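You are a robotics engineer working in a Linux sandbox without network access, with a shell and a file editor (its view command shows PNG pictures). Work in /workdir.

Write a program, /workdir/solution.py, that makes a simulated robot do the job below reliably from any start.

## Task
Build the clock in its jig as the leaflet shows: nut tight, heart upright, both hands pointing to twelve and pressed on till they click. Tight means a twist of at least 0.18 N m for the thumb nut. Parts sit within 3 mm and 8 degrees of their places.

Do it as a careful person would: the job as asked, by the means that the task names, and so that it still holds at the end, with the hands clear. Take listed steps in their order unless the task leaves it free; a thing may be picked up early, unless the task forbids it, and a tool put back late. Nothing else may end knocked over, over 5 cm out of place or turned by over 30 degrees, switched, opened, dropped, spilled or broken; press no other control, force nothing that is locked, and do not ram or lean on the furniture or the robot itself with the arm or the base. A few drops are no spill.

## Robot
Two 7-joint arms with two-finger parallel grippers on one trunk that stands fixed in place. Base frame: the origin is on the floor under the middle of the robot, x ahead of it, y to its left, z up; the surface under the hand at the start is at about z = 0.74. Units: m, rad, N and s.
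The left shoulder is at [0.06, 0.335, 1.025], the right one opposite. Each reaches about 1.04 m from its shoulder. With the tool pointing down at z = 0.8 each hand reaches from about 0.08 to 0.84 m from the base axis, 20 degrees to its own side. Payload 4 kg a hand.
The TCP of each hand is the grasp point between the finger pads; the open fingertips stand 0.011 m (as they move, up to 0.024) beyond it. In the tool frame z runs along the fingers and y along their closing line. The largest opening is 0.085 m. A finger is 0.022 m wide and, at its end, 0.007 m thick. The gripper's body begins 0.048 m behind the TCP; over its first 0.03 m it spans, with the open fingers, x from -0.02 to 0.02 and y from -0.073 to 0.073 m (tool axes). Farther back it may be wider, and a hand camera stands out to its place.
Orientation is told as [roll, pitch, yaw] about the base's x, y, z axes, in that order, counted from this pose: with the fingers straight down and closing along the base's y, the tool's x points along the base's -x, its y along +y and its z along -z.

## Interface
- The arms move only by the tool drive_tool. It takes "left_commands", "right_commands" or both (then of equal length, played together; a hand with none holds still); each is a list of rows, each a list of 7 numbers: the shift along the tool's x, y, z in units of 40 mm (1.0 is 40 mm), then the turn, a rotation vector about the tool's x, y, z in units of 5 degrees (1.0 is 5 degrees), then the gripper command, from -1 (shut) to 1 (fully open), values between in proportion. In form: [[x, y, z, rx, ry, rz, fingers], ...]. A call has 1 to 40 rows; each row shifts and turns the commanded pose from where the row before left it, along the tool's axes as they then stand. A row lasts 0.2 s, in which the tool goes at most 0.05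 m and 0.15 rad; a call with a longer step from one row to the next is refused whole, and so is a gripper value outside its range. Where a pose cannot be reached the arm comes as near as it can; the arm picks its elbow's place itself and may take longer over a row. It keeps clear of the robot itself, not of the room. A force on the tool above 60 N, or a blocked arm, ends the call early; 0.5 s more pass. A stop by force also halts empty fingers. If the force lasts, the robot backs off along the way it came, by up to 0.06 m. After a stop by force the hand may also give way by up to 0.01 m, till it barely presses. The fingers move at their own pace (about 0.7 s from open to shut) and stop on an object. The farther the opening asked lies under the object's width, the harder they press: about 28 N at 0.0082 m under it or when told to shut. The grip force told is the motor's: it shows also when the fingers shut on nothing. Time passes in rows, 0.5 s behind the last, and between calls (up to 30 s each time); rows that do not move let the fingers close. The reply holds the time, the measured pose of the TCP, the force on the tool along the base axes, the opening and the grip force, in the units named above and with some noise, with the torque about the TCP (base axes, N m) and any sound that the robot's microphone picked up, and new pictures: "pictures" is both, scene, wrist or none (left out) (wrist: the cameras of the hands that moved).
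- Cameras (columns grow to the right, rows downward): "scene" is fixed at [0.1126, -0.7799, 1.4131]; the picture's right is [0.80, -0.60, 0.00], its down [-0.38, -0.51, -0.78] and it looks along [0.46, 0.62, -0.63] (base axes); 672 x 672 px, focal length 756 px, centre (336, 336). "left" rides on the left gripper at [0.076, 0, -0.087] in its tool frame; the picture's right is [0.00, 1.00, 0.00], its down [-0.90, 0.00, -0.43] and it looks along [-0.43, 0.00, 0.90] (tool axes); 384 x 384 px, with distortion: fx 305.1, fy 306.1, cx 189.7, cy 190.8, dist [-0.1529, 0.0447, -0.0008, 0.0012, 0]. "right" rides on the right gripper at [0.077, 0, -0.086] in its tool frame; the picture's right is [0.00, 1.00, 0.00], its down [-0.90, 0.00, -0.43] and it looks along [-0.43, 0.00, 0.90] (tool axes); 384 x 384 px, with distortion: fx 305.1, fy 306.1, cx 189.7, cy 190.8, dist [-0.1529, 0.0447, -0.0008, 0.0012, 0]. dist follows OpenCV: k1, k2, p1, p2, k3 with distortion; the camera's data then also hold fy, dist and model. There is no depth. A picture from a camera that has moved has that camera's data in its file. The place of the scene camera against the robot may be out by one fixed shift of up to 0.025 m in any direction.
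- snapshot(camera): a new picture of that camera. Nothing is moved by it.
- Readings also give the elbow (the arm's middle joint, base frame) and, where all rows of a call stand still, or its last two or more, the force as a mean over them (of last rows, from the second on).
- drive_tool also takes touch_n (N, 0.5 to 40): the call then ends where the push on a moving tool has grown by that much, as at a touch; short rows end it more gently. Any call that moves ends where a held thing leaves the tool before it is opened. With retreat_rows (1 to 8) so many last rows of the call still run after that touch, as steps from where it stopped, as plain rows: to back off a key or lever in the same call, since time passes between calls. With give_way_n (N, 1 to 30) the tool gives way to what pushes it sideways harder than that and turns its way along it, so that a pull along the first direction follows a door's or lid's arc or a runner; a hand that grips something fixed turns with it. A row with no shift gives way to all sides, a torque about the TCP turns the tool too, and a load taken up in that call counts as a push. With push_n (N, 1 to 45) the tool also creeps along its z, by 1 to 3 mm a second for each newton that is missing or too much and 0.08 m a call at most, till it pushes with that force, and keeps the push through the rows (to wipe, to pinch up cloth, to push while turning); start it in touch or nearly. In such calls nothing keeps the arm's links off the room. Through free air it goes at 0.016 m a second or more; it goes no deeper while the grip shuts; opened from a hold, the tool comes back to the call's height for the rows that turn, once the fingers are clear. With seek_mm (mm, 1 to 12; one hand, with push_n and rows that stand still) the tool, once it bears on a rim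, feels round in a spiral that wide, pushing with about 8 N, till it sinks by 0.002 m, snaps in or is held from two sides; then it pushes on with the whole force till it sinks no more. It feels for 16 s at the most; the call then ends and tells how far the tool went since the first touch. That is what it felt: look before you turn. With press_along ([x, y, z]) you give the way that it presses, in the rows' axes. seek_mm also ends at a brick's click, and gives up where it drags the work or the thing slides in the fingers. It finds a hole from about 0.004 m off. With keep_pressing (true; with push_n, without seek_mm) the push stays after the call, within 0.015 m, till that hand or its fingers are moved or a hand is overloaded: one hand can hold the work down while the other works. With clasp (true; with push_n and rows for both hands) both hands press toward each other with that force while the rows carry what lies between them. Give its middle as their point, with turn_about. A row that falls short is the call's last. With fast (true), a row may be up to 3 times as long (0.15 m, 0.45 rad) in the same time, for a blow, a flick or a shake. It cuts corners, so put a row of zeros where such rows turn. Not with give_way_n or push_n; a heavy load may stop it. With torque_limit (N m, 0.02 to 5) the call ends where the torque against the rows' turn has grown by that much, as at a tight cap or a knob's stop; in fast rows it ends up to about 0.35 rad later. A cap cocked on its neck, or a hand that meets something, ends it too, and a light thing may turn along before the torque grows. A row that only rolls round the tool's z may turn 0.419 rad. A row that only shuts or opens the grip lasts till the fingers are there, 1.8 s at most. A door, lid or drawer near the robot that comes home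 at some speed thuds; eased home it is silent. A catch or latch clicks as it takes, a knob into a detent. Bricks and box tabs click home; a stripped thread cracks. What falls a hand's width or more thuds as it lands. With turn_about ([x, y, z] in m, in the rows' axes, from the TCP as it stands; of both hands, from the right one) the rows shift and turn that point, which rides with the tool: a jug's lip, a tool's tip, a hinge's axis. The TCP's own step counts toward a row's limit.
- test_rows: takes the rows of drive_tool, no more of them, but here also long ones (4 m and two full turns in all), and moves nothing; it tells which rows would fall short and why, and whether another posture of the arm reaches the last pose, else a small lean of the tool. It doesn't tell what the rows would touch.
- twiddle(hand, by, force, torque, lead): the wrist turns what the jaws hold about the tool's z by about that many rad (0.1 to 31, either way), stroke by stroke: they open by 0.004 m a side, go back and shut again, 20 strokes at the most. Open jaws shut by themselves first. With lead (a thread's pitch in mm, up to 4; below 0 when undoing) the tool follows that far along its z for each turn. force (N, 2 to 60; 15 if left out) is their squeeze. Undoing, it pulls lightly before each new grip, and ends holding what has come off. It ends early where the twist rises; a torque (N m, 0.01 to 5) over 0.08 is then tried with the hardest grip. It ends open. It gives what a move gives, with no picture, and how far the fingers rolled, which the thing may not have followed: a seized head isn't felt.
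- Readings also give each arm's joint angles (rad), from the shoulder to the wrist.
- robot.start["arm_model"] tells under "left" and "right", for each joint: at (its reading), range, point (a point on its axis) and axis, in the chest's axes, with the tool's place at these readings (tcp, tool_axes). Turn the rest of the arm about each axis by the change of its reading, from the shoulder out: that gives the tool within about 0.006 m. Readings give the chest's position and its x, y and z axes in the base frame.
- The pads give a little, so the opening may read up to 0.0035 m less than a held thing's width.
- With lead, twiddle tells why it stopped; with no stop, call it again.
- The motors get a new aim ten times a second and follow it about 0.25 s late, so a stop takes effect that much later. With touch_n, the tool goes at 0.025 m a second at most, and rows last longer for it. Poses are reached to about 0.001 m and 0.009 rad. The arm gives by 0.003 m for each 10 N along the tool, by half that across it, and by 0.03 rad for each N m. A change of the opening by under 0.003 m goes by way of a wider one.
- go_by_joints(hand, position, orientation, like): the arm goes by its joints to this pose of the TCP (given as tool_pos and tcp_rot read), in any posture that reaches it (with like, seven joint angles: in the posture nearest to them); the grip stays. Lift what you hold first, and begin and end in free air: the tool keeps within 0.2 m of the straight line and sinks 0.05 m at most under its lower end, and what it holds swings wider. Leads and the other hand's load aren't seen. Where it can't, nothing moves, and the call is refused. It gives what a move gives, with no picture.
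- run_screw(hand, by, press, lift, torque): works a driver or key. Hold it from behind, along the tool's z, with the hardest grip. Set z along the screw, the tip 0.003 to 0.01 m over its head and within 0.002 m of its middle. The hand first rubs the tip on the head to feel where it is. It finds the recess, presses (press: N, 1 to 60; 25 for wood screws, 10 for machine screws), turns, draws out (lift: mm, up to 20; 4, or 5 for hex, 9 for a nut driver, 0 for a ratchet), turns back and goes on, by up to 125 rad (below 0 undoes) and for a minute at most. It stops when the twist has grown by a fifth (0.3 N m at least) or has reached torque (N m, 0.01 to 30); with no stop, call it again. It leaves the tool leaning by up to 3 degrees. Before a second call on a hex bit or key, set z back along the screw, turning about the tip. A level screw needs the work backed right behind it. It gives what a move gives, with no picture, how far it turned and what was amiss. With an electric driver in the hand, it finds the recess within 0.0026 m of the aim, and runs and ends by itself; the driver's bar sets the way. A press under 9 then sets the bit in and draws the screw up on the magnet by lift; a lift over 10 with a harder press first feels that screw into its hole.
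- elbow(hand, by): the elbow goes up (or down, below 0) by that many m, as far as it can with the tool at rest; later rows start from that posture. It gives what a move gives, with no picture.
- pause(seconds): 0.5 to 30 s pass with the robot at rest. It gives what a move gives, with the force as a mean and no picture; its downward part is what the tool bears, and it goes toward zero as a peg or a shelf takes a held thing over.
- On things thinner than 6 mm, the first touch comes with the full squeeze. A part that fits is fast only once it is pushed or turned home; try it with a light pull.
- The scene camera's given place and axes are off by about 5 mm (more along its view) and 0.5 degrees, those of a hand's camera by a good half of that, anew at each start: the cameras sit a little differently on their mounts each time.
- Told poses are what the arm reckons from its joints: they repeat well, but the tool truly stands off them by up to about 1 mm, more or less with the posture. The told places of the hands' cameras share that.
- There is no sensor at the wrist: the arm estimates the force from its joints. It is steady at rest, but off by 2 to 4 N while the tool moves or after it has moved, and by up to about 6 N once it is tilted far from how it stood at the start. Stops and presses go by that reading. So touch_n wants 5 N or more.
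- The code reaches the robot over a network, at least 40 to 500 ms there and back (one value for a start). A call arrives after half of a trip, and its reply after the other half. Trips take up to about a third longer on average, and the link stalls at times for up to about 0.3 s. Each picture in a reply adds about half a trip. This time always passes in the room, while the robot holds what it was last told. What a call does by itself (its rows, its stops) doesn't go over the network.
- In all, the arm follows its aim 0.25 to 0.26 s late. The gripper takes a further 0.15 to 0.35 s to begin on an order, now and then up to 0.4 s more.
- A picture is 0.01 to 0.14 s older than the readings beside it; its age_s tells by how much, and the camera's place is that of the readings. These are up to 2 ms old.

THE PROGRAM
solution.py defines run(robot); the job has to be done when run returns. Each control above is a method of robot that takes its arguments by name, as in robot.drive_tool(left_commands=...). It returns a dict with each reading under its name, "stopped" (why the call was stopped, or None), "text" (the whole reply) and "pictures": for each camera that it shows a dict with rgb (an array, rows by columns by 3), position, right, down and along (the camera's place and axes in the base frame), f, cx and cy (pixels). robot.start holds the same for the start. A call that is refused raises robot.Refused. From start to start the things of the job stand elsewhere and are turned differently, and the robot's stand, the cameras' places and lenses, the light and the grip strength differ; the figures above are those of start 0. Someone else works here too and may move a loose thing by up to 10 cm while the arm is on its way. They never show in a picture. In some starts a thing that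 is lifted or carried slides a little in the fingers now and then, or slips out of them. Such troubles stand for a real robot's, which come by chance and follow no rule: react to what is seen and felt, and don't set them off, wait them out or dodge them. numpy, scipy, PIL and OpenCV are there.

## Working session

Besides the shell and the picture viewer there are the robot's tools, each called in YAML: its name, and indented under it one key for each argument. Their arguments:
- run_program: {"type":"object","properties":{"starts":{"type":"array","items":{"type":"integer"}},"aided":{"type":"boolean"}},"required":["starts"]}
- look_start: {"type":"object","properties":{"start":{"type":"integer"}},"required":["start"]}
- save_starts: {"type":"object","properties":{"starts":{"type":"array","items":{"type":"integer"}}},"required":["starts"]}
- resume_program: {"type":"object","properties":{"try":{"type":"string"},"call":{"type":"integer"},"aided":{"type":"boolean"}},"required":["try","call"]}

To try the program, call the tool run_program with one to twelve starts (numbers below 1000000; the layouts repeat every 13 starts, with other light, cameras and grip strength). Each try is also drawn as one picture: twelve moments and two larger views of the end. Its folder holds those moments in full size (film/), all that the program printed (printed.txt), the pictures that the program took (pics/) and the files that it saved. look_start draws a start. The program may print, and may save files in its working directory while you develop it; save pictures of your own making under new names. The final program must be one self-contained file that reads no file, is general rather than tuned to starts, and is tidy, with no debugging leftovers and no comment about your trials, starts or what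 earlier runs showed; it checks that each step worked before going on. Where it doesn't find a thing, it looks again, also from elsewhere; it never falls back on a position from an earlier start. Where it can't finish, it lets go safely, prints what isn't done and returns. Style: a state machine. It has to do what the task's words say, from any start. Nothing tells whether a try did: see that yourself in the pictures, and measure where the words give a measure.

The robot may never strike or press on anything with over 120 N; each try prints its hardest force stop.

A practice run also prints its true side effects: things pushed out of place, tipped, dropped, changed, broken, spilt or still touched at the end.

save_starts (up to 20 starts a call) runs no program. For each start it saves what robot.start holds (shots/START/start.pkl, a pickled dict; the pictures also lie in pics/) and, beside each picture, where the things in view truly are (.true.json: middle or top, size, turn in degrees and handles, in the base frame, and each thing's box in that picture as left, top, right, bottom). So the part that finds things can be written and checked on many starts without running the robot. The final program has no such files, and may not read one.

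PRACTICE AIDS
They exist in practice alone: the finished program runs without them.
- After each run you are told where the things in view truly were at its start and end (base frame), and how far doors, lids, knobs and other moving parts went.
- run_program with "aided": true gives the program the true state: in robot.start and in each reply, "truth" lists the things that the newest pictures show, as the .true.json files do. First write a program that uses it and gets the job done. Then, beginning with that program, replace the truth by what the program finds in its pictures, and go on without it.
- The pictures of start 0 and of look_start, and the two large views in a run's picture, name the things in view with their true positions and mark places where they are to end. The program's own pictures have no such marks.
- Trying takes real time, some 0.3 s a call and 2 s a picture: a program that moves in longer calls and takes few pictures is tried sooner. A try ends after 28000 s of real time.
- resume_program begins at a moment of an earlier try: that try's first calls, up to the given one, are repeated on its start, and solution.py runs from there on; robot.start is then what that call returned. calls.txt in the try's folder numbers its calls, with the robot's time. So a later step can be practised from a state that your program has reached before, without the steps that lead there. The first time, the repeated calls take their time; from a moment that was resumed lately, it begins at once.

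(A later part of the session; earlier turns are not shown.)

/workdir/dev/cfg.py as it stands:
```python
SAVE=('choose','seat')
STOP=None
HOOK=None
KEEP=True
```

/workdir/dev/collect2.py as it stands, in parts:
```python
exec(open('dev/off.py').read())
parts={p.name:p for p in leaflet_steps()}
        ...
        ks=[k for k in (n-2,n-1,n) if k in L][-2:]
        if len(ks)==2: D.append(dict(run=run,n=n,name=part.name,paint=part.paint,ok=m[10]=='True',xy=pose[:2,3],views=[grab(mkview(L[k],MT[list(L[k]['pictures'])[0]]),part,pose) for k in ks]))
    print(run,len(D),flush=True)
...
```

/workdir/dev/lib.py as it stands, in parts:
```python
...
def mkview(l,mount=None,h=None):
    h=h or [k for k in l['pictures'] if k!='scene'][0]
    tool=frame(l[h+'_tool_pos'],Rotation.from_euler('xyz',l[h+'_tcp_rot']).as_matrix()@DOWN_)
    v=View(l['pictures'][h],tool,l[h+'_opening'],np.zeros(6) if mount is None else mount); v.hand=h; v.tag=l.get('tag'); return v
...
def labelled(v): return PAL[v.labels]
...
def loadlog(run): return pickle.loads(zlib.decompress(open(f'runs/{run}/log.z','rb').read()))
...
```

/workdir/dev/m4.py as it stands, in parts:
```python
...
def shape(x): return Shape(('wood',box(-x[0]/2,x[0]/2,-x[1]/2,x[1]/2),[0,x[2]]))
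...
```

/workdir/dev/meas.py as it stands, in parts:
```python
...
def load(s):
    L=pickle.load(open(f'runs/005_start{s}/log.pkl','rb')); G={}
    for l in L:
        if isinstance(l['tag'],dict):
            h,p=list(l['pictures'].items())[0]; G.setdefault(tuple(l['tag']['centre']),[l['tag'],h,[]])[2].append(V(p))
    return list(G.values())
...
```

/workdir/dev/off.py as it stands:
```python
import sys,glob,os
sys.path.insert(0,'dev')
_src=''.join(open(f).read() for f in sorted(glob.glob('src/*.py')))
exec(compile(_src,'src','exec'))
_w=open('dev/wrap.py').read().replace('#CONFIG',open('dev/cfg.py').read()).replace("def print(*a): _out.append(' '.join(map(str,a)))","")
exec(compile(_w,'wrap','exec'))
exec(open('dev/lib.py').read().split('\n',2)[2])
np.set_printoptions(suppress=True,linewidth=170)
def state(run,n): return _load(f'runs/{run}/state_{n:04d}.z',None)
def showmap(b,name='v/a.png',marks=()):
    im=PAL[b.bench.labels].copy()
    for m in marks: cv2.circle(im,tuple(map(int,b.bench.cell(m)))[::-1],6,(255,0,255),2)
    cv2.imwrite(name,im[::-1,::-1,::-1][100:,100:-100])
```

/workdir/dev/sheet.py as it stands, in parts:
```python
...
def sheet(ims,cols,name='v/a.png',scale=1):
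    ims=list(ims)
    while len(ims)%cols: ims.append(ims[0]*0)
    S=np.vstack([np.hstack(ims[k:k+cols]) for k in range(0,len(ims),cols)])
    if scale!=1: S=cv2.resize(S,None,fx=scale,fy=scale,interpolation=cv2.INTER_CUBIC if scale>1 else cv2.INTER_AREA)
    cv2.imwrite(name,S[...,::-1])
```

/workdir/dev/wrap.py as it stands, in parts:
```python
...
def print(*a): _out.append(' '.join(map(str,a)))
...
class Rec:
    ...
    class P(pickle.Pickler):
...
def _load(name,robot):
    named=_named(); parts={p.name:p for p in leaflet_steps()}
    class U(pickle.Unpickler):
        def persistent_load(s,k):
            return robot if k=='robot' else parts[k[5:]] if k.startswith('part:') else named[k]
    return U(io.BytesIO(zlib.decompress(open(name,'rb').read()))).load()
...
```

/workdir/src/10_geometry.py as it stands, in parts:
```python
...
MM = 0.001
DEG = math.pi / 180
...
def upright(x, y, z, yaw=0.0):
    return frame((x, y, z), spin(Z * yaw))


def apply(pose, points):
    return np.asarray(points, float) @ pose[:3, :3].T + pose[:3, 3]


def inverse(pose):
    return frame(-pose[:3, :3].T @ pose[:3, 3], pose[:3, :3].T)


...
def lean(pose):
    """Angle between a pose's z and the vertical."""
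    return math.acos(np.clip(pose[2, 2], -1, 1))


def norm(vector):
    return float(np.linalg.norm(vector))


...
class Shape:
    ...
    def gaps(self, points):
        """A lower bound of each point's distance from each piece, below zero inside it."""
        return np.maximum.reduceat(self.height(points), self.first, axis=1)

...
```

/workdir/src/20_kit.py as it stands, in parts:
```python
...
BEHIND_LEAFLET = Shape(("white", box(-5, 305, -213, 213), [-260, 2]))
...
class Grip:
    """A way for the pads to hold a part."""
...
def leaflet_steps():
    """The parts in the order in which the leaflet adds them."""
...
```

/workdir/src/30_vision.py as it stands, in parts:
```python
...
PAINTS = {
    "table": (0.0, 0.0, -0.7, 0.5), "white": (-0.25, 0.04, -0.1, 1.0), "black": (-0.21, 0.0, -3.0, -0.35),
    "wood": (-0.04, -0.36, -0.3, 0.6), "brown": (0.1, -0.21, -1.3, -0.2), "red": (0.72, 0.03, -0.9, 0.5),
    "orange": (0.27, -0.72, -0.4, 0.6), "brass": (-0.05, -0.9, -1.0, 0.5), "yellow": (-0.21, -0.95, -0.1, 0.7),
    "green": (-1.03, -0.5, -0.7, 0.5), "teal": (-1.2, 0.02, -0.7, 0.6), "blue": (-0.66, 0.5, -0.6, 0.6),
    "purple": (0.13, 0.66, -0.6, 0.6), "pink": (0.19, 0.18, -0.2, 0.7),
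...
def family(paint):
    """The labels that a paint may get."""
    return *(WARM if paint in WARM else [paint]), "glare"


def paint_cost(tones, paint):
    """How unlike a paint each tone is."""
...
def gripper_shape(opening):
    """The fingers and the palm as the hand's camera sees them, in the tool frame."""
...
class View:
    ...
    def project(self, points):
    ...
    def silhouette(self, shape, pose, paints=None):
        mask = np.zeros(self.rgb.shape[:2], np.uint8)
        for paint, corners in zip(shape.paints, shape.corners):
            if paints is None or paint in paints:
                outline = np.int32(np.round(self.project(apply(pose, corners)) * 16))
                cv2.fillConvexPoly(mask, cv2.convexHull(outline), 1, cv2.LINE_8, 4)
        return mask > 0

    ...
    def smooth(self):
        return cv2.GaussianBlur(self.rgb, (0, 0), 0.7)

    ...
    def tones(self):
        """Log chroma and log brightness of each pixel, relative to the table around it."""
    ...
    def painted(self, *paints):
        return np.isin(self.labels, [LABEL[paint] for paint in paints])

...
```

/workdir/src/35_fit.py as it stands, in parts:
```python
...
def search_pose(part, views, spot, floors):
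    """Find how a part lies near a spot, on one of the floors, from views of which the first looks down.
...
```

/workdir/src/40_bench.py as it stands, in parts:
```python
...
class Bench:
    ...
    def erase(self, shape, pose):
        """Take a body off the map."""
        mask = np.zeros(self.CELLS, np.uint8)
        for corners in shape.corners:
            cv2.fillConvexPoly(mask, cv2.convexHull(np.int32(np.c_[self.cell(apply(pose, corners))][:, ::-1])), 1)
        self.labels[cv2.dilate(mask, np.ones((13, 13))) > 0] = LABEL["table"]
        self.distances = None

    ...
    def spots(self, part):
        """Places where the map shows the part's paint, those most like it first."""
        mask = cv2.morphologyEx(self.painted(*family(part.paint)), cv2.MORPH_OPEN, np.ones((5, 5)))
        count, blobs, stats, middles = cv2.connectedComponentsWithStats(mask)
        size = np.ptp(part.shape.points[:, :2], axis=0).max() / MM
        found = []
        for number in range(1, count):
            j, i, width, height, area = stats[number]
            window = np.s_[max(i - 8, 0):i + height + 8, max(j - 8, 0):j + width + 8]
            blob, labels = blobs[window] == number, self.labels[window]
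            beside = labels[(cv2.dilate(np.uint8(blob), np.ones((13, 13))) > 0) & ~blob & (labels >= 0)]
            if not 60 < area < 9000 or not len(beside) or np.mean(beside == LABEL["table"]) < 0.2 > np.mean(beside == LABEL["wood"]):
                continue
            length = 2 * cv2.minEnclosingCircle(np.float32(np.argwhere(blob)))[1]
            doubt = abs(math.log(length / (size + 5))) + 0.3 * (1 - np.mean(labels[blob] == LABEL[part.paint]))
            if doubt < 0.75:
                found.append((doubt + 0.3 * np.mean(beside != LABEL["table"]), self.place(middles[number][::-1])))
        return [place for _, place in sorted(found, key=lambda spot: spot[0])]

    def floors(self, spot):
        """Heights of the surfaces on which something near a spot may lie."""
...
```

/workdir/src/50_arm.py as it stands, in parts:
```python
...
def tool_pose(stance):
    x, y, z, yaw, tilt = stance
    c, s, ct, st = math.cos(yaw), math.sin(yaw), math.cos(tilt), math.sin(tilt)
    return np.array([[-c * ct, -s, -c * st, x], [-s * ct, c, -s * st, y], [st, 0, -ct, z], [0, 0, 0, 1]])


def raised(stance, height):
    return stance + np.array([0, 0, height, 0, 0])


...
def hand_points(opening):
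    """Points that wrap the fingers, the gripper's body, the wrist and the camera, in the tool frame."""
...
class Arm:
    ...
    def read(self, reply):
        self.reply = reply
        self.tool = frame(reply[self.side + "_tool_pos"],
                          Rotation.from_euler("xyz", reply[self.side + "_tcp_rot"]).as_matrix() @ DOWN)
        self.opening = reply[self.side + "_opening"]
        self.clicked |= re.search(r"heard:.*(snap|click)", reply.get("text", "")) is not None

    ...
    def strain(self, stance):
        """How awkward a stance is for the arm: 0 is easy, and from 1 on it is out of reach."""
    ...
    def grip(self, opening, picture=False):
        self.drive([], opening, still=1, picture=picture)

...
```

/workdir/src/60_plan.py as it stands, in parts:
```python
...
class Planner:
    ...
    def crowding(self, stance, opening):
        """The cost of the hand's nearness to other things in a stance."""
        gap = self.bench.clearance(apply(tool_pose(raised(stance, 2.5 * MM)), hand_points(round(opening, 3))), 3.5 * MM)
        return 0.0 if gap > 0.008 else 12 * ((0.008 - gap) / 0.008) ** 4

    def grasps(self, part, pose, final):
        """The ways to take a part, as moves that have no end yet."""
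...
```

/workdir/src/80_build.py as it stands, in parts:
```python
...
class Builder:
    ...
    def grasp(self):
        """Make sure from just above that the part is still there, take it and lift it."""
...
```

```bash
cd /workdir && cat > /tmp/a.py <<'E'
exec(open('dev/off.py').read())
b=state('017_start44',125)
L={l['n']:l for l in loadlog('017_start44')}
print([ (n,L[n]['tag'][:6],list(L[n]['pictures'])) for n in L if 125<=n<=176])
MT={a.side:a.mount for a in b.arms}
p=np.array([0.7196,0.1132,0.75])
ims=[]
for n in L:
    if n<30 or n>=125:
        v=mkview(L[n],MT[list(L[n]['pictures'])[0]])
        u=v.project(p)
        if (u>20).all() and (u<364).all():
            u=u.astype(int)
            M=np.float32([[3,0,-(u[0]-25)*3],[0,3,-(u[1]-25)*3]])
            a=cv2.warpAffine(v.rgb,M,(150,150)).astype(np.uint8); c=cv2.warpAffine(labelled(v),M,(150,150),flags=cv2.INTER_NEAREST)
            cv2.putText(a,str(n),(2,12),0,0.4,(0,0,0),1)
            ims.append(np.vstack([a,c]))
print(len(ims))
sheet(ims[:16],8)
print([np.round(s,3) for s in b.bench.spots(b.steps[5])])
E
python3 /tmp/a.py
```

```text
[(125, 'check ', ['right']), (126, 'locate', ['right']), (128, 'survey', ['left']), (129, 'survey', ['left']), (130, 'survey', ['left']), (131, 'survey', ['left']), (133, 'survey', ['right']), (134, 'survey', ['right']), (135, 'survey', ['right']), (136, 'survey', ['right']), (137, 'locate', ['right']), (139, 'survey', ['left']), (140, 'survey', ['left']), (141, 'survey', ['left']), (142, 'survey', ['left']), (145, 'survey', ['right']), (146, 'survey', ['right']), (147, 'survey', ['right']), (148, 'survey', ['right']), (149, 'locate', ['right']), (151, 'locate', ['right']), (152, 'locate', ['right']), (154, 'survey', ['left']), (155, 'survey', ['left']), (156, 'survey',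 ['left']), (157, 'survey', ['left']), (160, 'survey', ['right']), (161, 'survey', ['right']), (162, 'survey', ['right']), (163, 'survey', ['right']), (164, 'locate', ['right']), (166, 'survey', ['left']), (167, 'survey', ['left']), (168, 'survey', ['left']), (169, 'survey', ['left']), (171, 'survey', ['right']), (172, 'survey', ['right']), (173, 'survey', ['right']), (174, 'survey', ['right']), (175, 'locate', ['right']), (176, 'locate', ['right'])]
16
[array([ 0.22, -0.14])]
```

View /workdir/v/a.png

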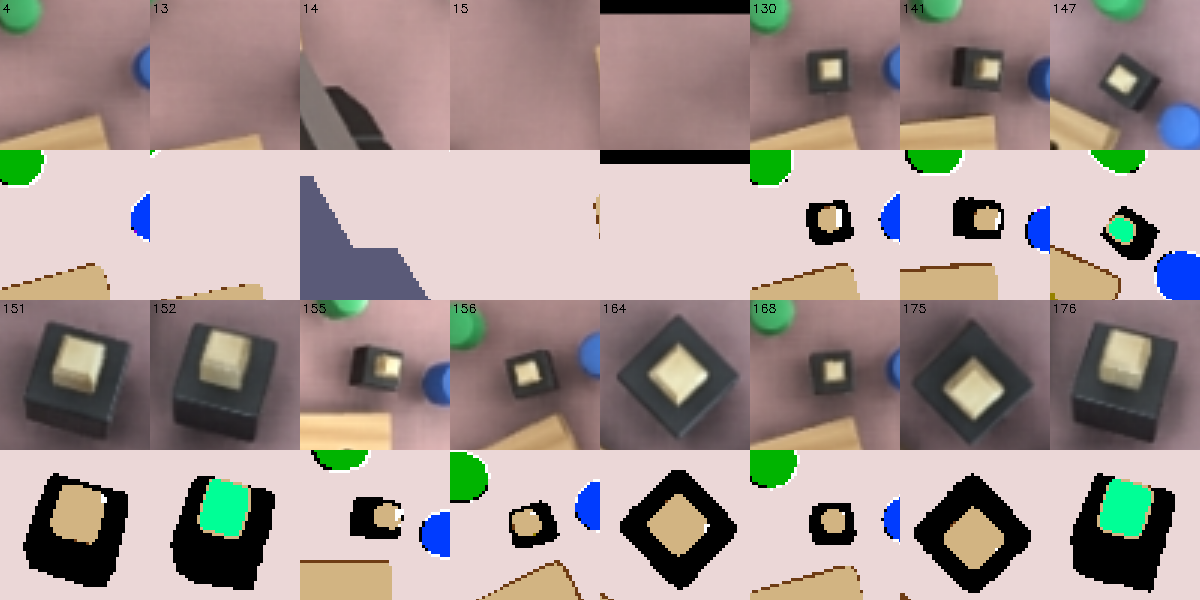

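```bash
cd /workdir && grep -H "paint False" runs/01[5-7]_*/debug.txt | cut -c6-150; grep -n -v "^   #.*fit " runs/017_start43/debug.txt | sed -n 8,120p | cut -c1-200
```

```text
015_start5/debug.txt:   #66 search thumb nut (745.7,-32.4,740.0 yaw24.2 lean0.0) iou 0.73 ag 0.97 paint False 0.2s
015_start6/debug.txt:   #212 search yellow peg at 2 (750.4,-83.9,740.0 yaw0.7 lean0.0) iou 0.95 ag 0.87 paint False 0.2s
015_start7/debug.txt:   #201 search yellow peg at 2 (737.2,151.6,740.0 yaw-0.2 lean0.0) iou 0.96 ag 0.95 paint False 0.3s
016_start10/debug.txt:   #214 search yellow peg at 2 (447.8,-51.2,740.0 yaw-0.5 lean0.0) iou 0.96 ag 0.83 paint False 0.3s
016_start2/debug.txt:   #188 search yellow peg at 2 (618.3,124.2,740.0 yaw0.6 lean0.0) iou 0.94 ag 0.96 paint False 0.3s
016_start2/debug.txt:   #204 search orange peg at 1 (618.4,123.9,740.0 yaw0.7 lean0.0) iou 0.94 ag 0.89 paint False 0.3s
016_start2/debug.txt:   #206 search orange peg at 1 (702.2,134.2,740.0 yaw1.4 lean0.0) iou 0.63 ag 0.61 paint False 0.3s
016_start2/debug.txt:   #219 search orange peg at 1 (617.8,124.0,740.0 yaw-0.1 lean0.0) iou 0.93 ag 0.88 paint False 0.3s
016_start2/debug.txt:   #221 search orange peg at 1 (701.8,134.6,740.0 yaw-1.2 lean0.0) iou 0.62 ag 0.81 paint False 0.3s
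016_start2/debug.txt:   #234 search orange peg at 1 (617.8,124.6,740.0 yaw0.2 lean0.0) iou 0.95 ag 0.92 paint False 0.3s
016_start2/debug.txt:   #247 search orange peg at 1 (617.7,125.0,740.0 yaw-0.5 lean0.0) iou 0.94 ag 0.93 paint False 0.3s
016_start2/debug.txt:   #249 search orange peg at 1 (702.0,134.8,740.0 yaw-3.6 lean0.0) iou 0.64 ag 0.77 paint False 0.3s
016_start2/debug.txt:   #261 search orange peg at 1 (618.4,124.6,740.0 yaw-0.3 lean0.0) iou 0.96 ag 0.86 paint False 0.3s
016_start2/debug.txt:   #263 search orange peg at 1 (701.3,135.7,740.0 yaw-1.6 lean0.0) iou 0.58 ag 0.76 paint False 0.3s
016_start9/debug.txt:   #194 search yellow peg at 2 (740.8,106.6,740.0 yaw0.6 lean0.0) iou 0.92 ag 0.95 paint False 0.3s
017_start34/debug.txt:   #166 search yellow peg at 2 (583.9,-89.8,740.0 yaw0.6 lean0.0) iou 0.96 ag 0.97 paint False 0.3s
017_start35/debug.txt:   #192 search yellow peg at 2 (741.5,107.4,740.0 yaw0.2 lean0.0) iou 0.94 ag 0.93 paint False 0.3s
017_start39/debug.txt:   #173 search yellow peg at 2 (480.2,-232.1,740.0 yaw-1.3 lean0.0) iou 0.97 ag 0.89 paint False 0.3s
017_start43/debug.txt:   #317 search thumb nut (758.7,250.5,740.0 yaw5.4 lean0.0) iou 0.81 ag 0.89 paint False 0.2s
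017_start43/debug.txt:   #319 search thumb nut (463.2,-72.1,753.9 yaw99.1 lean99.1) iou 0.62 ag 0.32 paint False 0.2s
017_start43/debug.txt:   #321 search thumb nut (441.6,248.1,754.4 yaw31.2 lean102.9) iou 0.65 ag 0.28 paint False 0.3s
017_start43/debug.txt:   #333 search thumb nut (758.5,250.5,740.0 yaw13.6 lean0.0) iou 0.83 ag 0.94 paint False 0.3s
017_start43/debug.txt:   #335 search thumb nut (440.9,255.2,754.2 yaw157.7 lean100.5) iou 0.68 ag 0.34 paint False 0.3s
017_start43/debug.txt:   #337 search thumb nut (465.1,-78.5,752.6 yaw113.1 lean90.0) iou 0.61 ag 0.30 paint False 0.3s
017_start44/debug.txt:   #152 search square peg at 9 (719.6,113.2,761.7 yaw-99.9 lean180.0) iou 0.88 ag 0.78 paint False 0.5s
017_start44/debug.txt:   #176 search square peg at 9 (718.3,113.4,761.7 yaw-100.6 lean180.0) iou 0.86 ag 0.68 paint False 0.5s
18:#25 t91.2 grasp heart peg at 12 (104)
21:   opening 20.3 tool-put 
22:#29 t104.0 set_down heart peg at 12 (117)
23:   #30 hold d[0.3 0.  0.1] w[-0.  -0.1  0. ] lean 0 ag 0.92 1.1s 
24:   #31 t110.0 drive_tool {'touch_n': 6} [493.7  17.4 820.3] F [-1.3, 0.5, 1.2] op 0.0203 stopped in row 4 (right): TOUCH
25:#33 t113.5 locate heart peg at 12 (130)
26:   #35 search heart peg at 12 (477.0,6.7,757.0 yaw71.8 lean90.0) iou 0.67 ag 0.50 paint True 2.2s
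27:#35 t118.0 plan heart peg at 12 (138)
28:#35 t118.0 locate movement (139)
29:   #37 search movement (477.4,37.5,740.0 yaw97.1 lean0.0) iou 0.80 ag 0.83 paint True 2.8s
30:#37 t125.1 plan movement (149)
31:   cost 0.06 right grasp[477.4,37.5,761.8,-83,0] put[613.6,-178.8,771.6,-180,-0] w56.0 op65.0 final True 0.1s
32:#37 t125.1 grasp movement (149)
35:   opening 56.2 tool-put 
36:#41 t138.7 align movement (163)
37:   #42 hold d[-1.4 -0.6  0.3] w[-0.   0.1  0. ] lean 0 ag 0.68 0.4s 
39:#43 t144.9 seat movement (173)
40:   #44 t152.8 drive_tool {'touch_n': 6} [ 614.2 -180.   771.8] F [-0.6, -0.5, 1.8] op 0.0562 stopped in row 34 (right): TOUCH
41:   #45 t154.2 drive_tool {'push_n': 8} [ 614.3 -179.9  771.7] F [-2.7, -1.1, 7.7] op 0.0562 
42:   opening 56.2 tool-put [-0.5 -0.1 -0.3]
43:#45 t154.2 check movement (185)
45:#49 t163.5 locate dial (196)
46:   #51 search dial (522.7,-397.7,739.6 yaw-61.7 lean0.0) ag 0.99 0.2s
47:#51 t169.1 plan dial (202)
48:   cost 0.06 right grasp[522.7,-397.7,773.8,-195,0] put[613.5,-178.9,800.2,-133,0] w42.0 op51.0 final True 0.2s
49:#51 t169.1 grasp dial (202)
52:   opening 41.0 tool-put 
53:#55 t179.0 align dial (214)
54:   #56 hold d[ 0.7 -0.5 -0.1] w[ 0.   0.2 -0. ] lean 0 ag 0.98 1.0s 
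55:#57 t185.0 seat dial (224)
56:   #58 t193.0 drive_tool {'touch_n': 6} [ 613.4 -180.4  818.9] F [-1.0, 0.6, 0.5] op 0.041 stopped in row 35 (right): TOUCH
57:   #59 t195.0 drive_tool {'touch_n': 6} [ 614.1 -180.3  817.9] F [-0.9, 0.3, -0.3] op 0.041 stopped in row 7 (right): TOUCH
58:   #60 t196.5 drive_tool {'push_n': 8} [ 613.9 -180.2  817.2] F [-1.2, 0.3, 5.6] op 0.041 
59:   #61 t213.3 drive_tool {'push_n': 10, 'seek_mm': 4} [ 614.5 -181.8  816.9] F [-2.3, 2.9, 6.0] op 0.041 the right tool went since the first touch: [0.0003, -0.0017, -0.0003]
60:   #62 t214.8 drive_tool {'push_n': 8} [ 614.3 -182.   816.9] F [-2.8, 2.8, 5.9] op 0.041 
61:   opening 41.0 tool-put [ 0.6 -4.4 43.3]
62:#63 t216.5 align dial (276)
63:   #64 hold d[-0.1 -0.1 -1.9] w[ 0.  -1.8  0.9] lean 3 ag 0.95 1.0s 
64:#65 t220.3 seat dial (284)
65:   #66 t228.2 drive_tool {'touch_n': 6} [ 613.7 -180.9  818.2] F [-0.5, 0.2, -0.1] op 0.041 stopped in row 34 (right): TOUCH
66:   #67 t230.0 drive_tool {'touch_n': 6} [ 613.7 -180.9  818.2] F [-0.8, 0.5, 0.4] op 0.041 stopped in row 6 (right): TOUCH
67:   #68 t231.4 drive_tool {'push_n': 8} [ 614.  -180.8  817.4] F [-2.2, -0.5, 6.4] op 0.041 
68:   #69 t248.3 drive_tool {'push_n': 10, 'seek_mm': 4} [ 610.4 -181.4  817.9] F [-0.1, 1.4, 4.9] op 0.0406 the right tool went since the first touch: [-0.0037, -0.0006, 0.0004]
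69:   #70 t249.7 drive_tool {'push_n': 8} [ 610.5 -181.3  817.7] F [-0.6, 0.8, 6.1] op 0.0406 
70:   opening 40.6 tool-put [-4.7 -0.1 44.5]
71:#71 t251.4 align dial (336)
72:   #72 hold d[0.  0.  0.2] w[-0.  -0.5  1.1] lean 1 ag 0.96 0.9s 
73:#73 t255.1 seat dial (343)
74:   #74 t261.5 drive_tool {'touch_n': 6} [ 614.  -180.9  827. ] F [-0.5, 0.1, -1.2] op 0.0406 stopped in row 27 (right): TOUCH
75:   #75 t263.1 drive_tool {'touch_n': 6} [ 614.2 -180.9  826.9] F [-1.9, -0.1, -1.2] op 0.0406 stopped in row 5 (right): TOUCH
76:   #76 t264.6 drive_tool {'push_n': 8} [ 614.8 -180.5  826.7] F [-2.7, -0.9, 5.6] op 0.0406 
77:   #77 t269.2 drive_tool {'push_n': 10, 'seek_mm': 4} [ 612.8 -182.4  817. ] F [-1.5, 0.1, 0.1] op 0.0406 the right tool went since the first touch: [-0.002, -0.0019, -0.0097] | stopped in row 4 (r
78:   #78 t270.7 drive_tool {'push_n': 8} [ 613.3 -181.9  816.5] F [-2.1, 0.4, 5.4] op 0.0406 
79:SEAT dial: it does not go into its seat
80:#79 t272.3 recover dial (371)
81:#80 t273.6 set_down dial (372)
82:   #81 hold d[-0.9  0.2 -0. ] w[-0.  -0.   0.1] lean 0 ag 0.93 1.0s 
83:#84 t286.1 locate dial (393)
84:   #86 search dial (489.2,-420.2,739.8 yaw-48.8 lean0.0) ag 0.99 0.1s
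85:#86 t291.4 plan dial (399)
86:   cost 0.05 right grasp[489.2,-420.2,774.0,-195,0] put[613.5,-178.9,800.2,-146,0] w42.0 op51.0 final True 0.1s
87:#86 t291.4 grasp dial (399)
90:   opening 40.2 tool-put 
91:#90 t301.3 align dial (412)
92:   #91 hold d[ 0.9 -0.5 -0.2] w[ 0.  -0.1 -0.2] lean 0 ag 0.98 1.0s 
93:#92 t307.7 seat dial (422)
94:   #93 t314.0 drive_tool {'touch_n': 6} [ 613.8 -180.4  828.7] F [-1.7, -0.1, -2.0] op 0.0402 stopped in row 27 (right): TOUCH
95:   #94 t317.2 drive_tool {'touch_n': 6} [ 614.6 -180.2  819.4] F [-0.6, -0.2, -0.1] op 0.0398 stopped in row 13 (right): TOUCH
96:   #95 t319.4 drive_tool {'touch_n': 6} [ 614.7 -180.   817.2] F [-0.8, -0.2, -1.8] op 0.0398 stopped in row 7 (right): TOUCH
97:   #96 t321.2 drive_tool {'touch_n': 6} [ 614.4 -180.3  817.2] F [-1.3, -0.2, -0.7] op 0.0398 stopped in row 6 (right): TOUCH
98:   #97 t322.7 drive_tool {'push_n': 8} [ 615.  -179.9  816.7] F [-2.5, 0.5, 6.2] op 0.0398 
99:   #98 t339.9 drive_tool {'push_n': 10, 'seek_mm': 4} [ 613.7 -177.   817.4] F [-3.2, -2.1, 8.7] op 0.0374 the right tool went since the first touch: [-0.0014, 0.0027, 0.0007]
100:   #99 t341.4 drive_tool {'push_n': 8} [ 613.8 -177.   817.6] F [-2.4, -1.4, 5.8] op 0.0374 
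101:   opening 37.4 tool-put [-0.3  5.3 43.3]
102:#100 t343.1 align dial (481)
103:   #101 hold d[ 0.3 -0.  -0.4] w[  0.7  -6.6 -10.7] lean 7 ag 0.99 0.8s 
104:#102 t347.1 seat dial (490)
105:   #103 t353.6 drive_tool {'touch_n': 6} [ 610.9 -181.2  827.9] F [-1.5, 0.6, -1.1] op 0.0374 stopped in row 27 (right): TOUCH
106:   #104 t355.3 drive_tool {'touch_n': 6} [ 611.3 -181.1  827.8] F [-1.7, 0.3, 1.1] op 0.0374 stopped in row 5 (right): TOUCH
107:   #105 t356.7 drive_tool {'push_n': 8} [ 611.4 -181.2  827.8] F [-3.0, 0.1, 5.8] op 0.0374 
108:   #106 t361.7 drive_tool {'push_n': 10, 'seek_mm': 4} [ 609.3 -180.5  818.3] F [-1.5, 0.0, 1.2] op 0.0374 the right tool went since the first touch: [-0.0022, 0.0007, -0.0096] | stopped in row 4 
109:   #107 t363.1 drive_tool {'push_n': 8} [ 609.9 -180.7  817.9] F [-3.1, -0.3, 6.1] op 0.0374 
110:   opening 37.4 tool-put [-0.3  1.3 44.4]
111:#108 t364.8 align dial (520)
112:   #109 hold d[-0.5  0.3 -0.5] w[ 0.  -0.  -0.2] lean 1 ag 0.99 0.9s 
113:#110 t368.5 seat dial (528)
114:   #111 t376.3 drive_tool {'touch_n': 6} [ 609.1 -181.9  818.4] F [-1.5, -0.4, 0.7] op 0.0374 stopped in row 34 (right): TOUCH
115:   #112 t378.2 drive_tool {'touch_n': 6} [ 609.9 -181.9  818.4] F [-1.9, -1.1, 0.4] op 0.0374 stopped in row 6 (right): TOUCH
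116:   #113 t379.6 drive_tool {'push_n': 8} [ 609.7 -181.8  818. ] F [-2.2, -0.8, 6.0] op 0.0374 
117:   #114 t396.5 drive_tool {'push_n': 10, 'seek_mm': 4} [ 607.9 -180.5  818.2] F [-0.9, 1.0, 3.2] op 0.0374 the right tool went since the first touch: [-0.0018, 0.001, 0.0004]
118:   #115 t398.0 drive_tool {'push_n': 8} [ 608.7 -180.6  818. ] F [-1.5, 0.9, 6.7] op 0.0374 
119:SEAT dial: it does not go into its seat
120:#116 t399.6 recover dial (584)
121:#117 t400.9 set_down dial (587)
122:   #118 hold d[-0.2 -0.   0.1] w[ 0.  -0.3 -0. ] lean 0 ag 0.96 1.0s 
123:#121 t413.4 locate dial (607)
124:   #123 search dial (491.2,-419.5,739.6 yaw-22.4 lean0.0) ag 0.99 0.1s
125:#123 t418.4 plan dial (613)
126:   cost 0.04 right grasp[491.2,-419.5,773.8,-195,0] put[613.5,-178.9,800.2,-173,0] w41.9 op50.9 final True 0.1s
127:#123 t418.4 grasp dial (614)
130:   opening 40.6 tool-put 
131:#127 t428.1 align dial (625)
132:   #128 hold d[ 0.4 -0.1  0.2] w[-0.  0. -0.] lean 0 ag 0.96 0.9s 
133:#129 t434.2 seat dial (636)
134:   #130 t440.4 drive_tool {'touch_n': 6} [ 613.5 -180.2  828.5] F [-2.0, -0.5, 0.1] op 0.0406 stopped in row 26 (right): TOUCH
135:   #131 t443.9 drive_tool {'touch_n': 6} [ 614.1 -179.9  816.1] F [-1.3, 1.0, 1.6] op 0.0406 stopped in row 14 (right): TOUCH
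136:   #132 t445.6 drive_tool {'touch_n': 6} [ 614.1 -180.3  816. ] F [-1.9, 1.1, 1.9] op 0.0406 stopped in row 5 (right): TOUCH
137:   #133 t447.0 drive_tool {'push_n': 8} [ 614.2 -180.4  815.8] F [-3.3, 0.2, 6.3] op 0.0406 
138:   #134 t463.9 drive_tool {'push_n': 10, 'seek_mm': 4} [ 614.3 -176.5  816.9] F [-3.9, -0.9, 8.0] op 0.0374 the right tool went since the first touch: [0.0001, 0.0039, 0.0012]
139:   #135 t465.3 drive_tool {'push_n': 8} [ 614.5 -176.3  817. ] F [-2.7, -0.9, 5.1] op 0.0374 
140:   opening 37.4 tool-put [ 1.6  4.8 43.7]
141:#136 t467.0 align dial (690)
142:   #137 hold d[-0.5  0.4 -1.8] w[-0.4 -5.2  9.6] lean 5 ag 0.54 0.9s 
```

```bash
cd /workdir && grep -n -v "^   #.*fit \|^   #.*drive_tool" runs/017_start36/debug.txt | tail -32 | cut -c1-170 | head -14; python3 - <<'E'
import json,glob
for s in (10,):
    T=json.load(open(glob.glob(f'shots/{s}/pics/*scene.true.json')[0]))
    T=T if isinstance(T,list) else T.get('things',T)
    for t in T: print({k:v for k,v in t.items() if k not in('box',)})
E
ls runs/017_start36/film | head -20
```

```text
405:#343 t1273.2 recover hour hand (1688)
406:#346 t1280.0 locate hour hand (1694)
407:   #348 search hour hand (858.6,95.0,740.0 yaw33.5 lean0.0) iou 0.94 ag 0.98 paint True 0.6s
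408:#348 t1285.2 plan hour hand (1701)
409:PLAN hour hand: there is no way to take it
410:#348 t1285.2 recover hour hand (1702)
411:#351 t1291.8 locate hour hand (1709)
412:   #353 search hour hand (858.8,94.8,740.0 yaw33.4 lean0.0) iou 0.93 ag 0.99 paint True 0.6s
413:#353 t1297.0 plan hour hand (1716)
414:PLAN hour hand: there is no way to take it
415:#353 t1297.0 recover hour hand (1716)
416:#356 t1303.5 locate hour hand (1723)
417:   #358 search hour hand (858.5,95.2,740.0 yaw33.4 lean0.0) iou 0.93 ag 0.98 paint True 0.6s
418:#358 t1309.0 plan hour hand (1730)
{'name': 'clock movement', 'centre': [0.538, -0.049, 0.771], 'size': [0.056, 0.072, 0.062], 'yaw': 71.0, 'tilt': 0, 'foot_top_z': [0.74, 0.802]}
{'name': 'clock dial', 'centre': [0.569, -0.53, 0.749], 'size': [0.2, 0.2, 0.019], 'yaw': -95.0, 'tilt': 0, 'foot_top_z': [0.74, 0.759]}
{'name': 'round peg', 'centre': [0.772, 0.173, 0.752], 'size': [0.02, 0.02, 0.024], 'yaw': 177.0, 'tilt': 0, 'foot_top_z': [0.74, 0.763]}
{'name': 'heart peg', 'centre': [0.439, 0.149, 0.751], 'size': [0.024, 0.021, 0.022], 'yaw': 32.0, 'tilt': 0, 'foot_top_z': [0.74, 0.762]}
{'name': 'round peg', 'centre': [0.493, -0.126, 0.752], 'size': [0.02, 0.02, 0.024], 'yaw': 98.0, 'tilt': 0, 'foot_top_z': [0.74, 0.763]}
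{'name': 'round peg', 'centre': [0.662, -0.019, 0.752], 'size': [0.02, 0.02, 0.024], 'yaw': 175.0, 'tilt': 0, 'foot_top_z': [0.74, 0.763]}
{'name': 'square peg', 'centre': [0.726, 0.111, 0.751], 'size': [0.018, 0.018, 0.022], 'yaw': 48.0, 'tilt': 0, 'foot_top_z': [0.74, 0.762]}
{'name': 'round peg', 'centre': [0.727, -0.039, 0.752], 'size': [0.02, 0.02, 0.024], 'yaw': -63.0, 'tilt': 0, 'foot_top_z': [0.74, 0.763]}
{'name': 'round peg', 'centre': [0.447, -0.05, 0.752], 'size': [0.02, 0.02, 0.024], 'yaw': 5.0, 'tilt': 0, 'foot_top_z': [0.74, 0.763]}
{'name': 'square peg', 'centre': [0.666, 0.029, 0.749], 'size': [0.018, 0.018, 0.022], 'yaw': -168.0, 'tilt': 90, 'foot_top_z': [0.74, 0.758]}
{'name': 'round peg', 'centre': [0.753, 0.249, 0.752], 'size': [0.02, 0.02, 0.024], 'yaw': 44.0, 'tilt': 0, 'foot_top_z': [0.74, 0.763]}
{'name': 'square peg', 'centre': [0.811, 0.221, 0.751], 'size': [0.018, 0.018, 0.022], 'yaw': -40.0, 'tilt': 0, 'foot_top_z': [0.74, 0.762]}
{'name': 'round peg', 'centre': [0.481, 0.102, 0.752], 'size': [0.02, 0.02, 0.024], 'yaw': 117.0, 'tilt': 0, 'foot_top_z': [0.74, 0.763]}
{'name': 'round peg', 'centre': [0.732, 0.158, 0.752], 'size': [0.02, 0.02, 0.024], 'yaw': 7.0, 'tilt': 0, 'foot_top_z': [0.74, 0.763]}
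{'name': 'thumb nut', 'centre': [0.567, 0.281, 0.744], 'size': [0.025, 0.025, 0.009], 'yaw': 5.0, 'tilt': 0, 'foot_top_z': [0.74, 0.749]}
{'name': 'hour hand', 'centre': [0.874, 0.105, 0.745], 'size': [0.016, 0.054, 0.01], 'yaw': -57.0, 'tilt': 0, 'foot_top_z': [0.74, 0.75]}
00_0s.png
01_41s.png
02_86s.png
03_129s.png
04_185s.png
05_262s.png
06_333s.png
07_602s.png
08_836s.png
09_1029s.png
10_1203s.png
11_1351s.png
```

```bash
cd /workdir && cat > /tmp/a.py <<'E'
exec(open('dev/off.py').read())
import json
L={l['n']:l for l in loadlog('017_start36')}
b=state('017_start36',306)
MT={a.side:a.mount for a in b.arms}
print(b.bench.leaflet, b.bench.jig[:3,3])
ims=[]
for n in (2,3,4,5,347,348):
    if n in L:
        v=mkview(L[n],MT[list(L[n]['pictures'])[0]]); im=v.rgb.astype(np.uint8).copy(); cv2.putText(im,str(n),(2,12),0,0.5,(0,0,0),1); ims.append(im)
sc=cv2.imread(glob.glob('shots/10/pics/*scene.png')[0])[...,::-1]
ims.append(cv2.resize(sc[0:384,100:484],(384,384)))
print(len(ims))
sheet(ims,3)
E
python3 /tmp/a.py
```

```text
[[ 0.49999933  0.00163122 -0.86602425  0.7945993 ]
 [-0.00081561  0.99999867  0.00141268 -0.14609885]
 [ 0.8660254   0.          0.5         0.73971352]
 [ 0.          0.          0.          1.        ]] [ 0.61317624 -0.18020655  0.73971352]
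7
```

View /workdir/v/a.png

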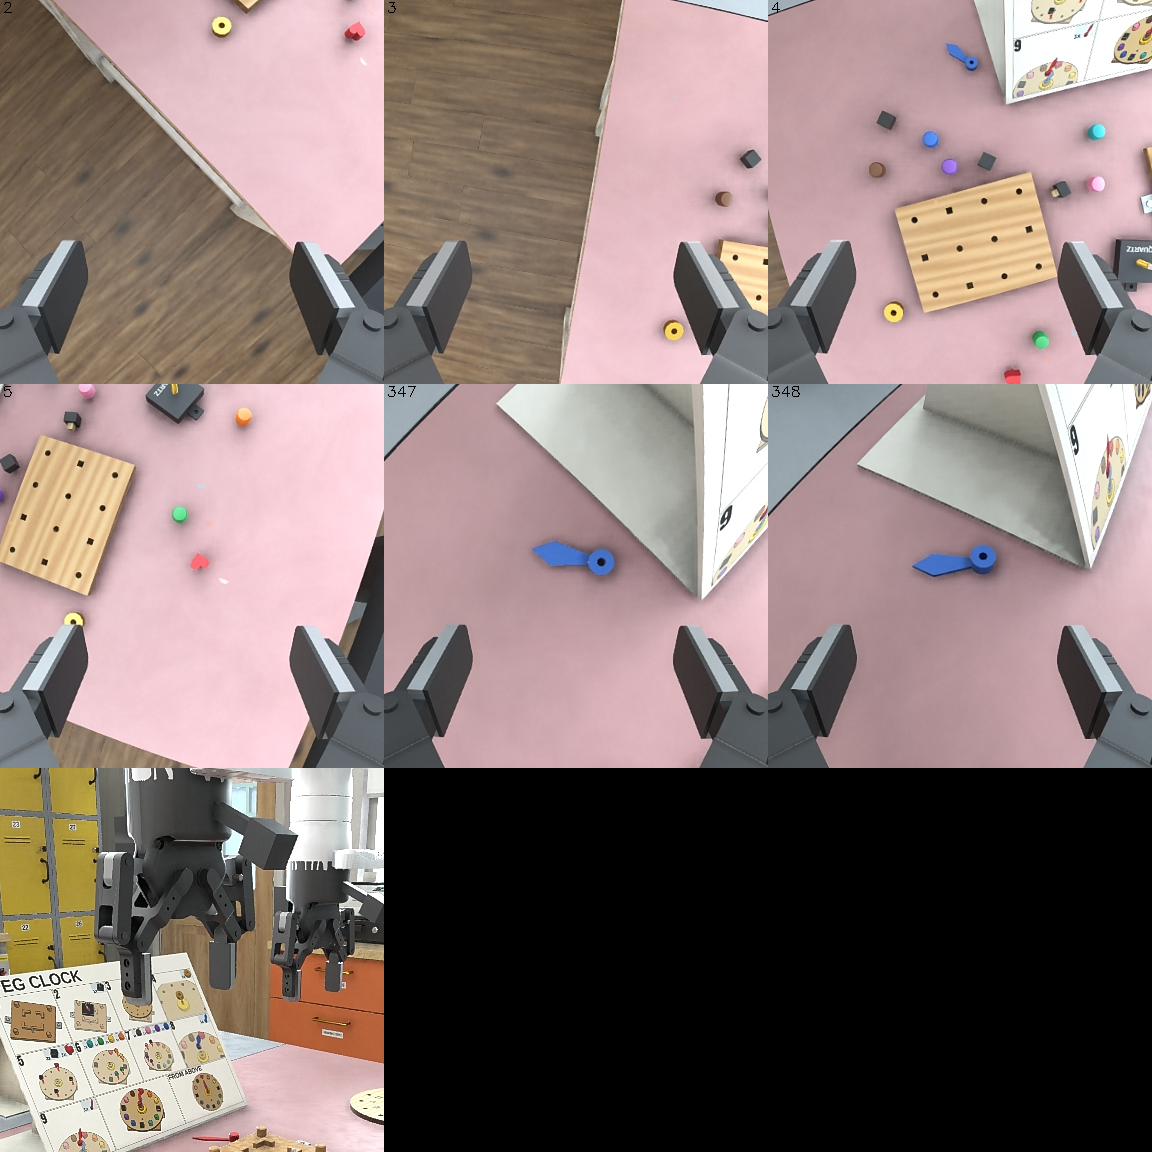

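```bash
cd /workdir && cat > /tmp/a.py <<'E'
exec(open('dev/off.py').read())
b=state('017_start36',306)
part=b.steps[-2]; pose=upright(0.8586,0.095,0.74,33.5*DEG)
b.bench.erase(part.shape,pose)
part.grips=part.grips+[Grip(a,(3,10.2),seats=False) for a in (0,12,24,156,168)]
R=[]
for m in b.planner.grasps(part,pose,False):
    if m.cost<25:
        op=m.width+0.005
        pts=apply(tool_pose(raised(m.grasp,2.5*MM)),hand_points(round(op,3)))
        g=BEHIND_LEAFLET.gaps(apply(inverse(b.bench.leaflet),pts))[:,0]
        selfg=min(gripper_shape(round(o,3)).gaps(apply(m.hold,part.shape.wire)).min()-gg for o,gg in ((op,MM),(m.width+3*MM,0)))
        R.append((m.cost+b.planner.crowding(m.grasp,op),m.cost,m.arm.side,m.grip.angle,m.grip.band,np.round(m.grasp[3:]/DEG),round(m.arm.strain(m.grasp),2),round(g.min()*1e3,1),np.round(hand_points(round(op,3))[g.argmin()]*1e3),round(selfg*1e3,1)))
R.sort(key=lambda r:r[0])
for r in R[:25]: print(round(r[0],1),round(r[1],1),*r[2:])
print(b.left.upper,b.left.fore,b.left.hand,b.left.shoulder)
E
python3 /tmp/a.py
```

```text
40.2 3.5 left 0 (3, 10.2) [124.  32.] 0.49 1.4 [ 97.  -8. -73.] 0.9
107.8 3.0 left 12 (3, 10.2) [135.  32.] 0.0 -1.8 [ 97.   8. -73.] 0.2
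228.3 4.4 left 12 (3, 10.2) [316. -25.] 0.88 -4.6 [-15. -40. -13.] 0.2
232.3 8.4 left 12 (3, 10.2) [316. -25.] 0.88 -4.6 [-15. -40. -13.] 0.2
316.5 3.0 left 24 (3, 10.2) [147.  32.] 0.0 -6.1 [ 15.  40. -13.] 1.1
367.4 4.4 left 36 (0, 10) [160.  45.] 0.94 -6.8 [ 15.  40. -13.] 0.2
371.6 8.6 left 36 (0, 10) [160.  45.] 0.94 -6.8 [ 15.  40. -13.] 0.2
442.6 3.1 left 36 (0, 10) [160.  38.] 0.0 -7.7 [ 15.  40. -13.] 1.1
526.9 2.8 left 36 (0, 10) [160.  38.] 0.0 -8.6 [ 15.  40. -13.] -0.0
606.0 2.9 left 36 (0, 10) [160.  32.] 0.0 -9.3 [ 15.  40. -13.] 0.9
704.6 2.8 left 36 (0, 10) [160.  32.] 0.0 -10.1 [ 15.  40. -13.] -0.4
818.4 3.0 right 52 (0, 10) [-185.   55.] 0.24 -11.0 [ 15.  40. -13.] 1.8
822.4 7.0 right 52 (0, 10) [-185.   55.] 0.24 -11.0 [ 15.  40. -13.] 1.8
867.8 4.3 right 52 (0, 10) [-185.   45.] 0.89 -11.3 [ 15.  40. -13.] 1.8
867.9 4.4 left 52 (0, 10) [175.  45.] 0.81 -11.3 [ 15.  40. -13.] 1.8
872.1 8.5 right 52 (0, 10) [-185.   45.] 0.89 -11.3 [ 15.  40. -13.] 1.8
872.1 8.6 left 52 (0, 10) [175.  45.] 0.81 -11.3 [ 15.  40. -13.] 1.8
900.2 4.0 left 52 (0, 10) [176.  45.] 0.78 -11.5 [ 15.  40. -13.] 1.8
900.3 4.1 right 52 (0, 10) [-185.   45.] 0.95 -11.5 [ 15.  40. -13.] 1.8
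904.4 8.2 left 52 (0, 10) [176.  45.] 0.78 -11.5 [ 15.  40. -13.] 1.8
904.6 8.4 right 52 (0, 10) [-185.   45.] 0.95 -11.5 [ 15.  40. -13.] 1.8
930.5 3.1 left 52 (0, 10) [175.  38.] 0.0 -11.7 [ 15.  40. -13.] 1.8
961.2 2.8 left 52 (0, 10) [175.  38.] 0.0 -11.9 [ 15.  40. -13.] 1.7
987.5 2.9 left 52 (0, 10) [175.  32.] 0.0 -12.1 [ 15.  40. -13.] 1.8
1001.8 3.6 left 52 (0, 10) [175.  22.] 0.52 -12.2 [ 15.  40. -13.] 1.8
0.4207890326517553 0.31447057096014563 0.30950008077543373 [0.0598 0.3353 1.0247]
```

```bash
cd /workdir && cat dev/hooks/turn.py | head -30; cat > /tmp/ed.py <<'E'
exec(open('/workdir/dev/ed.py').read())
# A
sub(B,'''        mask = cv2.morphologyEx(self.painted(*family(part.paint)), cv2.MORPH_OPEN, np.ones((5, 5)))
''','''        mask = self.painted(*family(part.paint))
        mask |= cv2.morphologyEx(mask, cv2.MORPH_CLOSE, np.ones((13, 13))) & self.painted("wood")     # an upturned stem
        mask = cv2.morphologyEx(mask, cv2.MORPH_OPEN, np.ones((5, 5)))
''')
E
python3 /tmp/ed.py
cat > /tmp/a.py <<'E'
exec(open('dev/off.py').read())
parts={p.name:p for p in leaflet_steps()}
D=[]
for r in sorted(glob.glob('runs/01[567]_*')):
    run=r[5:]
    if not os.path.exists(r+'/log.z'): continue
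    L={l['n']:l for l in loadlog(run)}
    b=_load(sorted(glob.glob(r+'/state_*.z'))[-1],None); MT={a.side:a.mount for a in b.arms}
    txt=open(r+'/debug.txt').read()
    M=list(re.finditer(r'#(\d+) search (.*?) \(([-\d.]+),([-\d.]+),([-\d.]+) yaw([-\d.]+) lean([-\d.]+)\) iou ([\d.]+) ag ([\d.]+) paint (\w+)',txt))
    for m in M:
        n=int(m[1]); part=parts[m[2]]
        if float(m[8])<0.45 or float(m[9])<0.45: continue
        ks=[k for k in (n-3,n-2,n-1,n) if k in L][-2:]
        vs=[mkview(L[k],MT[list(L[k]['pictures'])[0]]) for k in ks]
        pose=upright(*[float(m[k])*MM for k in (3,4,5)],float(m[6])*DEG)
        if float(m[7])>1:
            pose,_,_=search_pose(part,vs,pose[:2,3],b.bench.floors(pose[:2,3]))
        def grab(v):
            own=v.silhouette(part.shape,pose,[part.paint])&v.free; oth=v.silhouette(part.shape,pose,set(part.shape.paints)-{part.paint})
            a=cv2.erode(np.uint8(own),np.ones((5,5)))>0; c=cv2.erode(np.uint8(own&~oth),np.ones((5,5)))>0
            return dict(px=v.smooth[a],tones=v.tones[a],bare=c[a])
        D.append(dict(run=run,n=n,name=part.name,paint=part.paint,ok=m[10]=='True',xy=pose[:2,3],lean=lean(pose),views=[grab(v) for v in vs]))
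print(len(D))
pickle.dump(D,open('dev/paints3.pkl','wb'))
E
time python3 /tmp/a.py
```

```text
def HOOK(b):
    b.steps=b.steps[:3]+b.steps[-2:]
    _check=Builder.check
    def check(self):
        if self.part.kind=='hand':
            arm=self.arm; seat=self.seat_of(self.part)
            sg=1 if self.part.name.startswith('hour') else -1
            print('   clicked',arm.clicked)
            turn=upright(*seat[:3,3],sg*10*DEG)@frame(-seat[:3,3])
            goal=arm.stance_of(turn@tool_pose(arm.stance))
            arm.drive(arm.line(goal,turn=0.03),torque_limit=0.6)
            print('   torque',arm.reply[arm.side+'_wrist_torque'])
            v=self.release()
            fit(self.part.shape,seat@upright(0,0,0,sg*5*DEG),[v],(1,1,2,0,0,8),(10,8,5,3,2))
            self.bench.built[self.part]=seat
            return State.CHOOSE
        return _check(self)
    Builder.check=check
    def inspect(self):
        arm=self.use(self.right)
        J=lambda: print('J',arm.reply['right_joint angles'],_st(arm.stance))
        try:
            t=np.array([0.708,0.213,0.75])
            st=Arm.strain; Arm.strain=lambda s,x:0.0
            for tilt in (25,55,65):
                ahead=azimuth(t-arm.shoulder)-math.pi
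                stance=np.array([0,0,0,ahead,tilt*DEG]); stance[:3]=t-tool_pose(stance)[:3,:3]@(CAMERA+spin(-Y*(CAMERA_TILT-3*DEG))@Z*0.19)
                w=arm.route(stance); arm.drive(eased(w)); J()
            w=arm.route(arm.home); arm.drive(eased(w)); J()
        finally: Arm.strain=st
605
real	1m30.605s
user	1m28.510s
sys	0m2.401s
```

```bash
cd /workdir && cat > /tmp/b.py <<'E'
exec(open('dev/off.py').read())
D=pickle.load(open('dev/paints3.pkl','rb'))
def judge(d,mode):
    T=np.vstack([v['tones'][v['bare']] for v in d['views']]); P=np.vstack([v['px'][v['bare']] for v in d['views']])
    lost=P.max(1)>247
    if (~lost).sum()>30 and not(mode==1 and d['paint']=='brass'): T=T[~lost]
    if not len(T): return None,None,0
    viv=T[np.argsort(np.linalg.norm(T[:,:2],axis=1))[len(T)//2:]]
    t=np.median(viv,0)
    c={p:float(paint_cost(t,p)) for p in PAINTS if p!='brass'}
    own=min(c[p] for p in (('orange','yellow') if d['paint']=='brass' else (d['paint'],)))
    oth=min((v,p) for p,v in c.items() if p not in (('orange','yellow') if d['paint']=='brass' else (d['paint'],)))
    return oth[0]-own,oth[1],np.round(t,2),len(T),round(lost.mean(),2)
for mode in (0,1):
    print('mode',mode)
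    for d in D:
        j=judge(d,mode)
        if (j[0] is None or j[0]<5) and (mode==0 or d['paint']=='brass'): print(d['run'],d['n'],d['name'],d['ok'],round(d['lean']/DEG),j[0] and round(j[0],1),*j[1:])
E
python3 /tmp/b.py
```

```text
mode 0
015_start6 212 yellow peg at 2 False 0 -21.9 orange [ 0.35 -0.81  0.3 ] 908 0.01
015_start7 201 yellow peg at 2 False 0 -20.9 orange [ 0.34 -0.79  0.34] 914 0.0
016_start10 214 yellow peg at 2 False 0 -20.4 orange [ 0.32 -0.91  0.3 ] 466 0.49
016_start19 213 brown peg at 11 True 0 4.9 wood [ 0.09 -0.23 -0.27] 891 0.0
016_start2 188 yellow peg at 2 False 0 -7.1 wood [ 0.01 -0.42  0.1 ] 927 0.97
016_start2 206 orange peg at 1 False 0 -21.3 white [-0.18  0.05  0.32] 911 0.98
016_start2 219 orange peg at 1 False 0 0.7 wood [ 0.09 -0.49  0.12] 938 0.99
016_start2 221 orange peg at 1 False 0 -24.3 pink [0.21 0.16 0.09] 46 0.95
016_start2 249 orange peg at 1 False 0 -21.7 white [-0.19  0.05  0.34] 915 0.98
016_start2 263 orange peg at 1 False 0 -26.3 pink [0.3  0.16 0.07] 112 0.88
016_start9 194 yellow peg at 2 False 0 -15.0 orange [ 0.26 -0.67  0.18] 844 0.1
017_start34 166 yellow peg at 2 False 0 -20.6 orange [ 0.32 -0.87  0.33] 890 0.0
017_start35 192 yellow peg at 2 False 0 -23.0 orange [ 0.36 -0.86  0.28] 541 0.32
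017_start36 261 pink peg at 10 True 0 5.0 red [0.33 0.17 0.06] 134 0.83
017_start39 173 yellow peg at 2 False 0 -22.1 orange [ 0.34 -0.97  0.33] 926 0.0
mode 1
017_start43 317 thumb nut False 0 0.8 wood [-0.24 -0.45  0.28] 1716 0.92
017_start43 333 thumb nut False 0 1.9 wood [-0.25 -0.48  0.31] 1688 0.91
017_start43 350 thumb nut True 0 -2.8 wood [-0.21 -0.36  0.23] 1781 0.9
017_start43 356 thumb nut True 0 -0.5 wood [-0.22 -0.45  0.25] 1764 0.9
```

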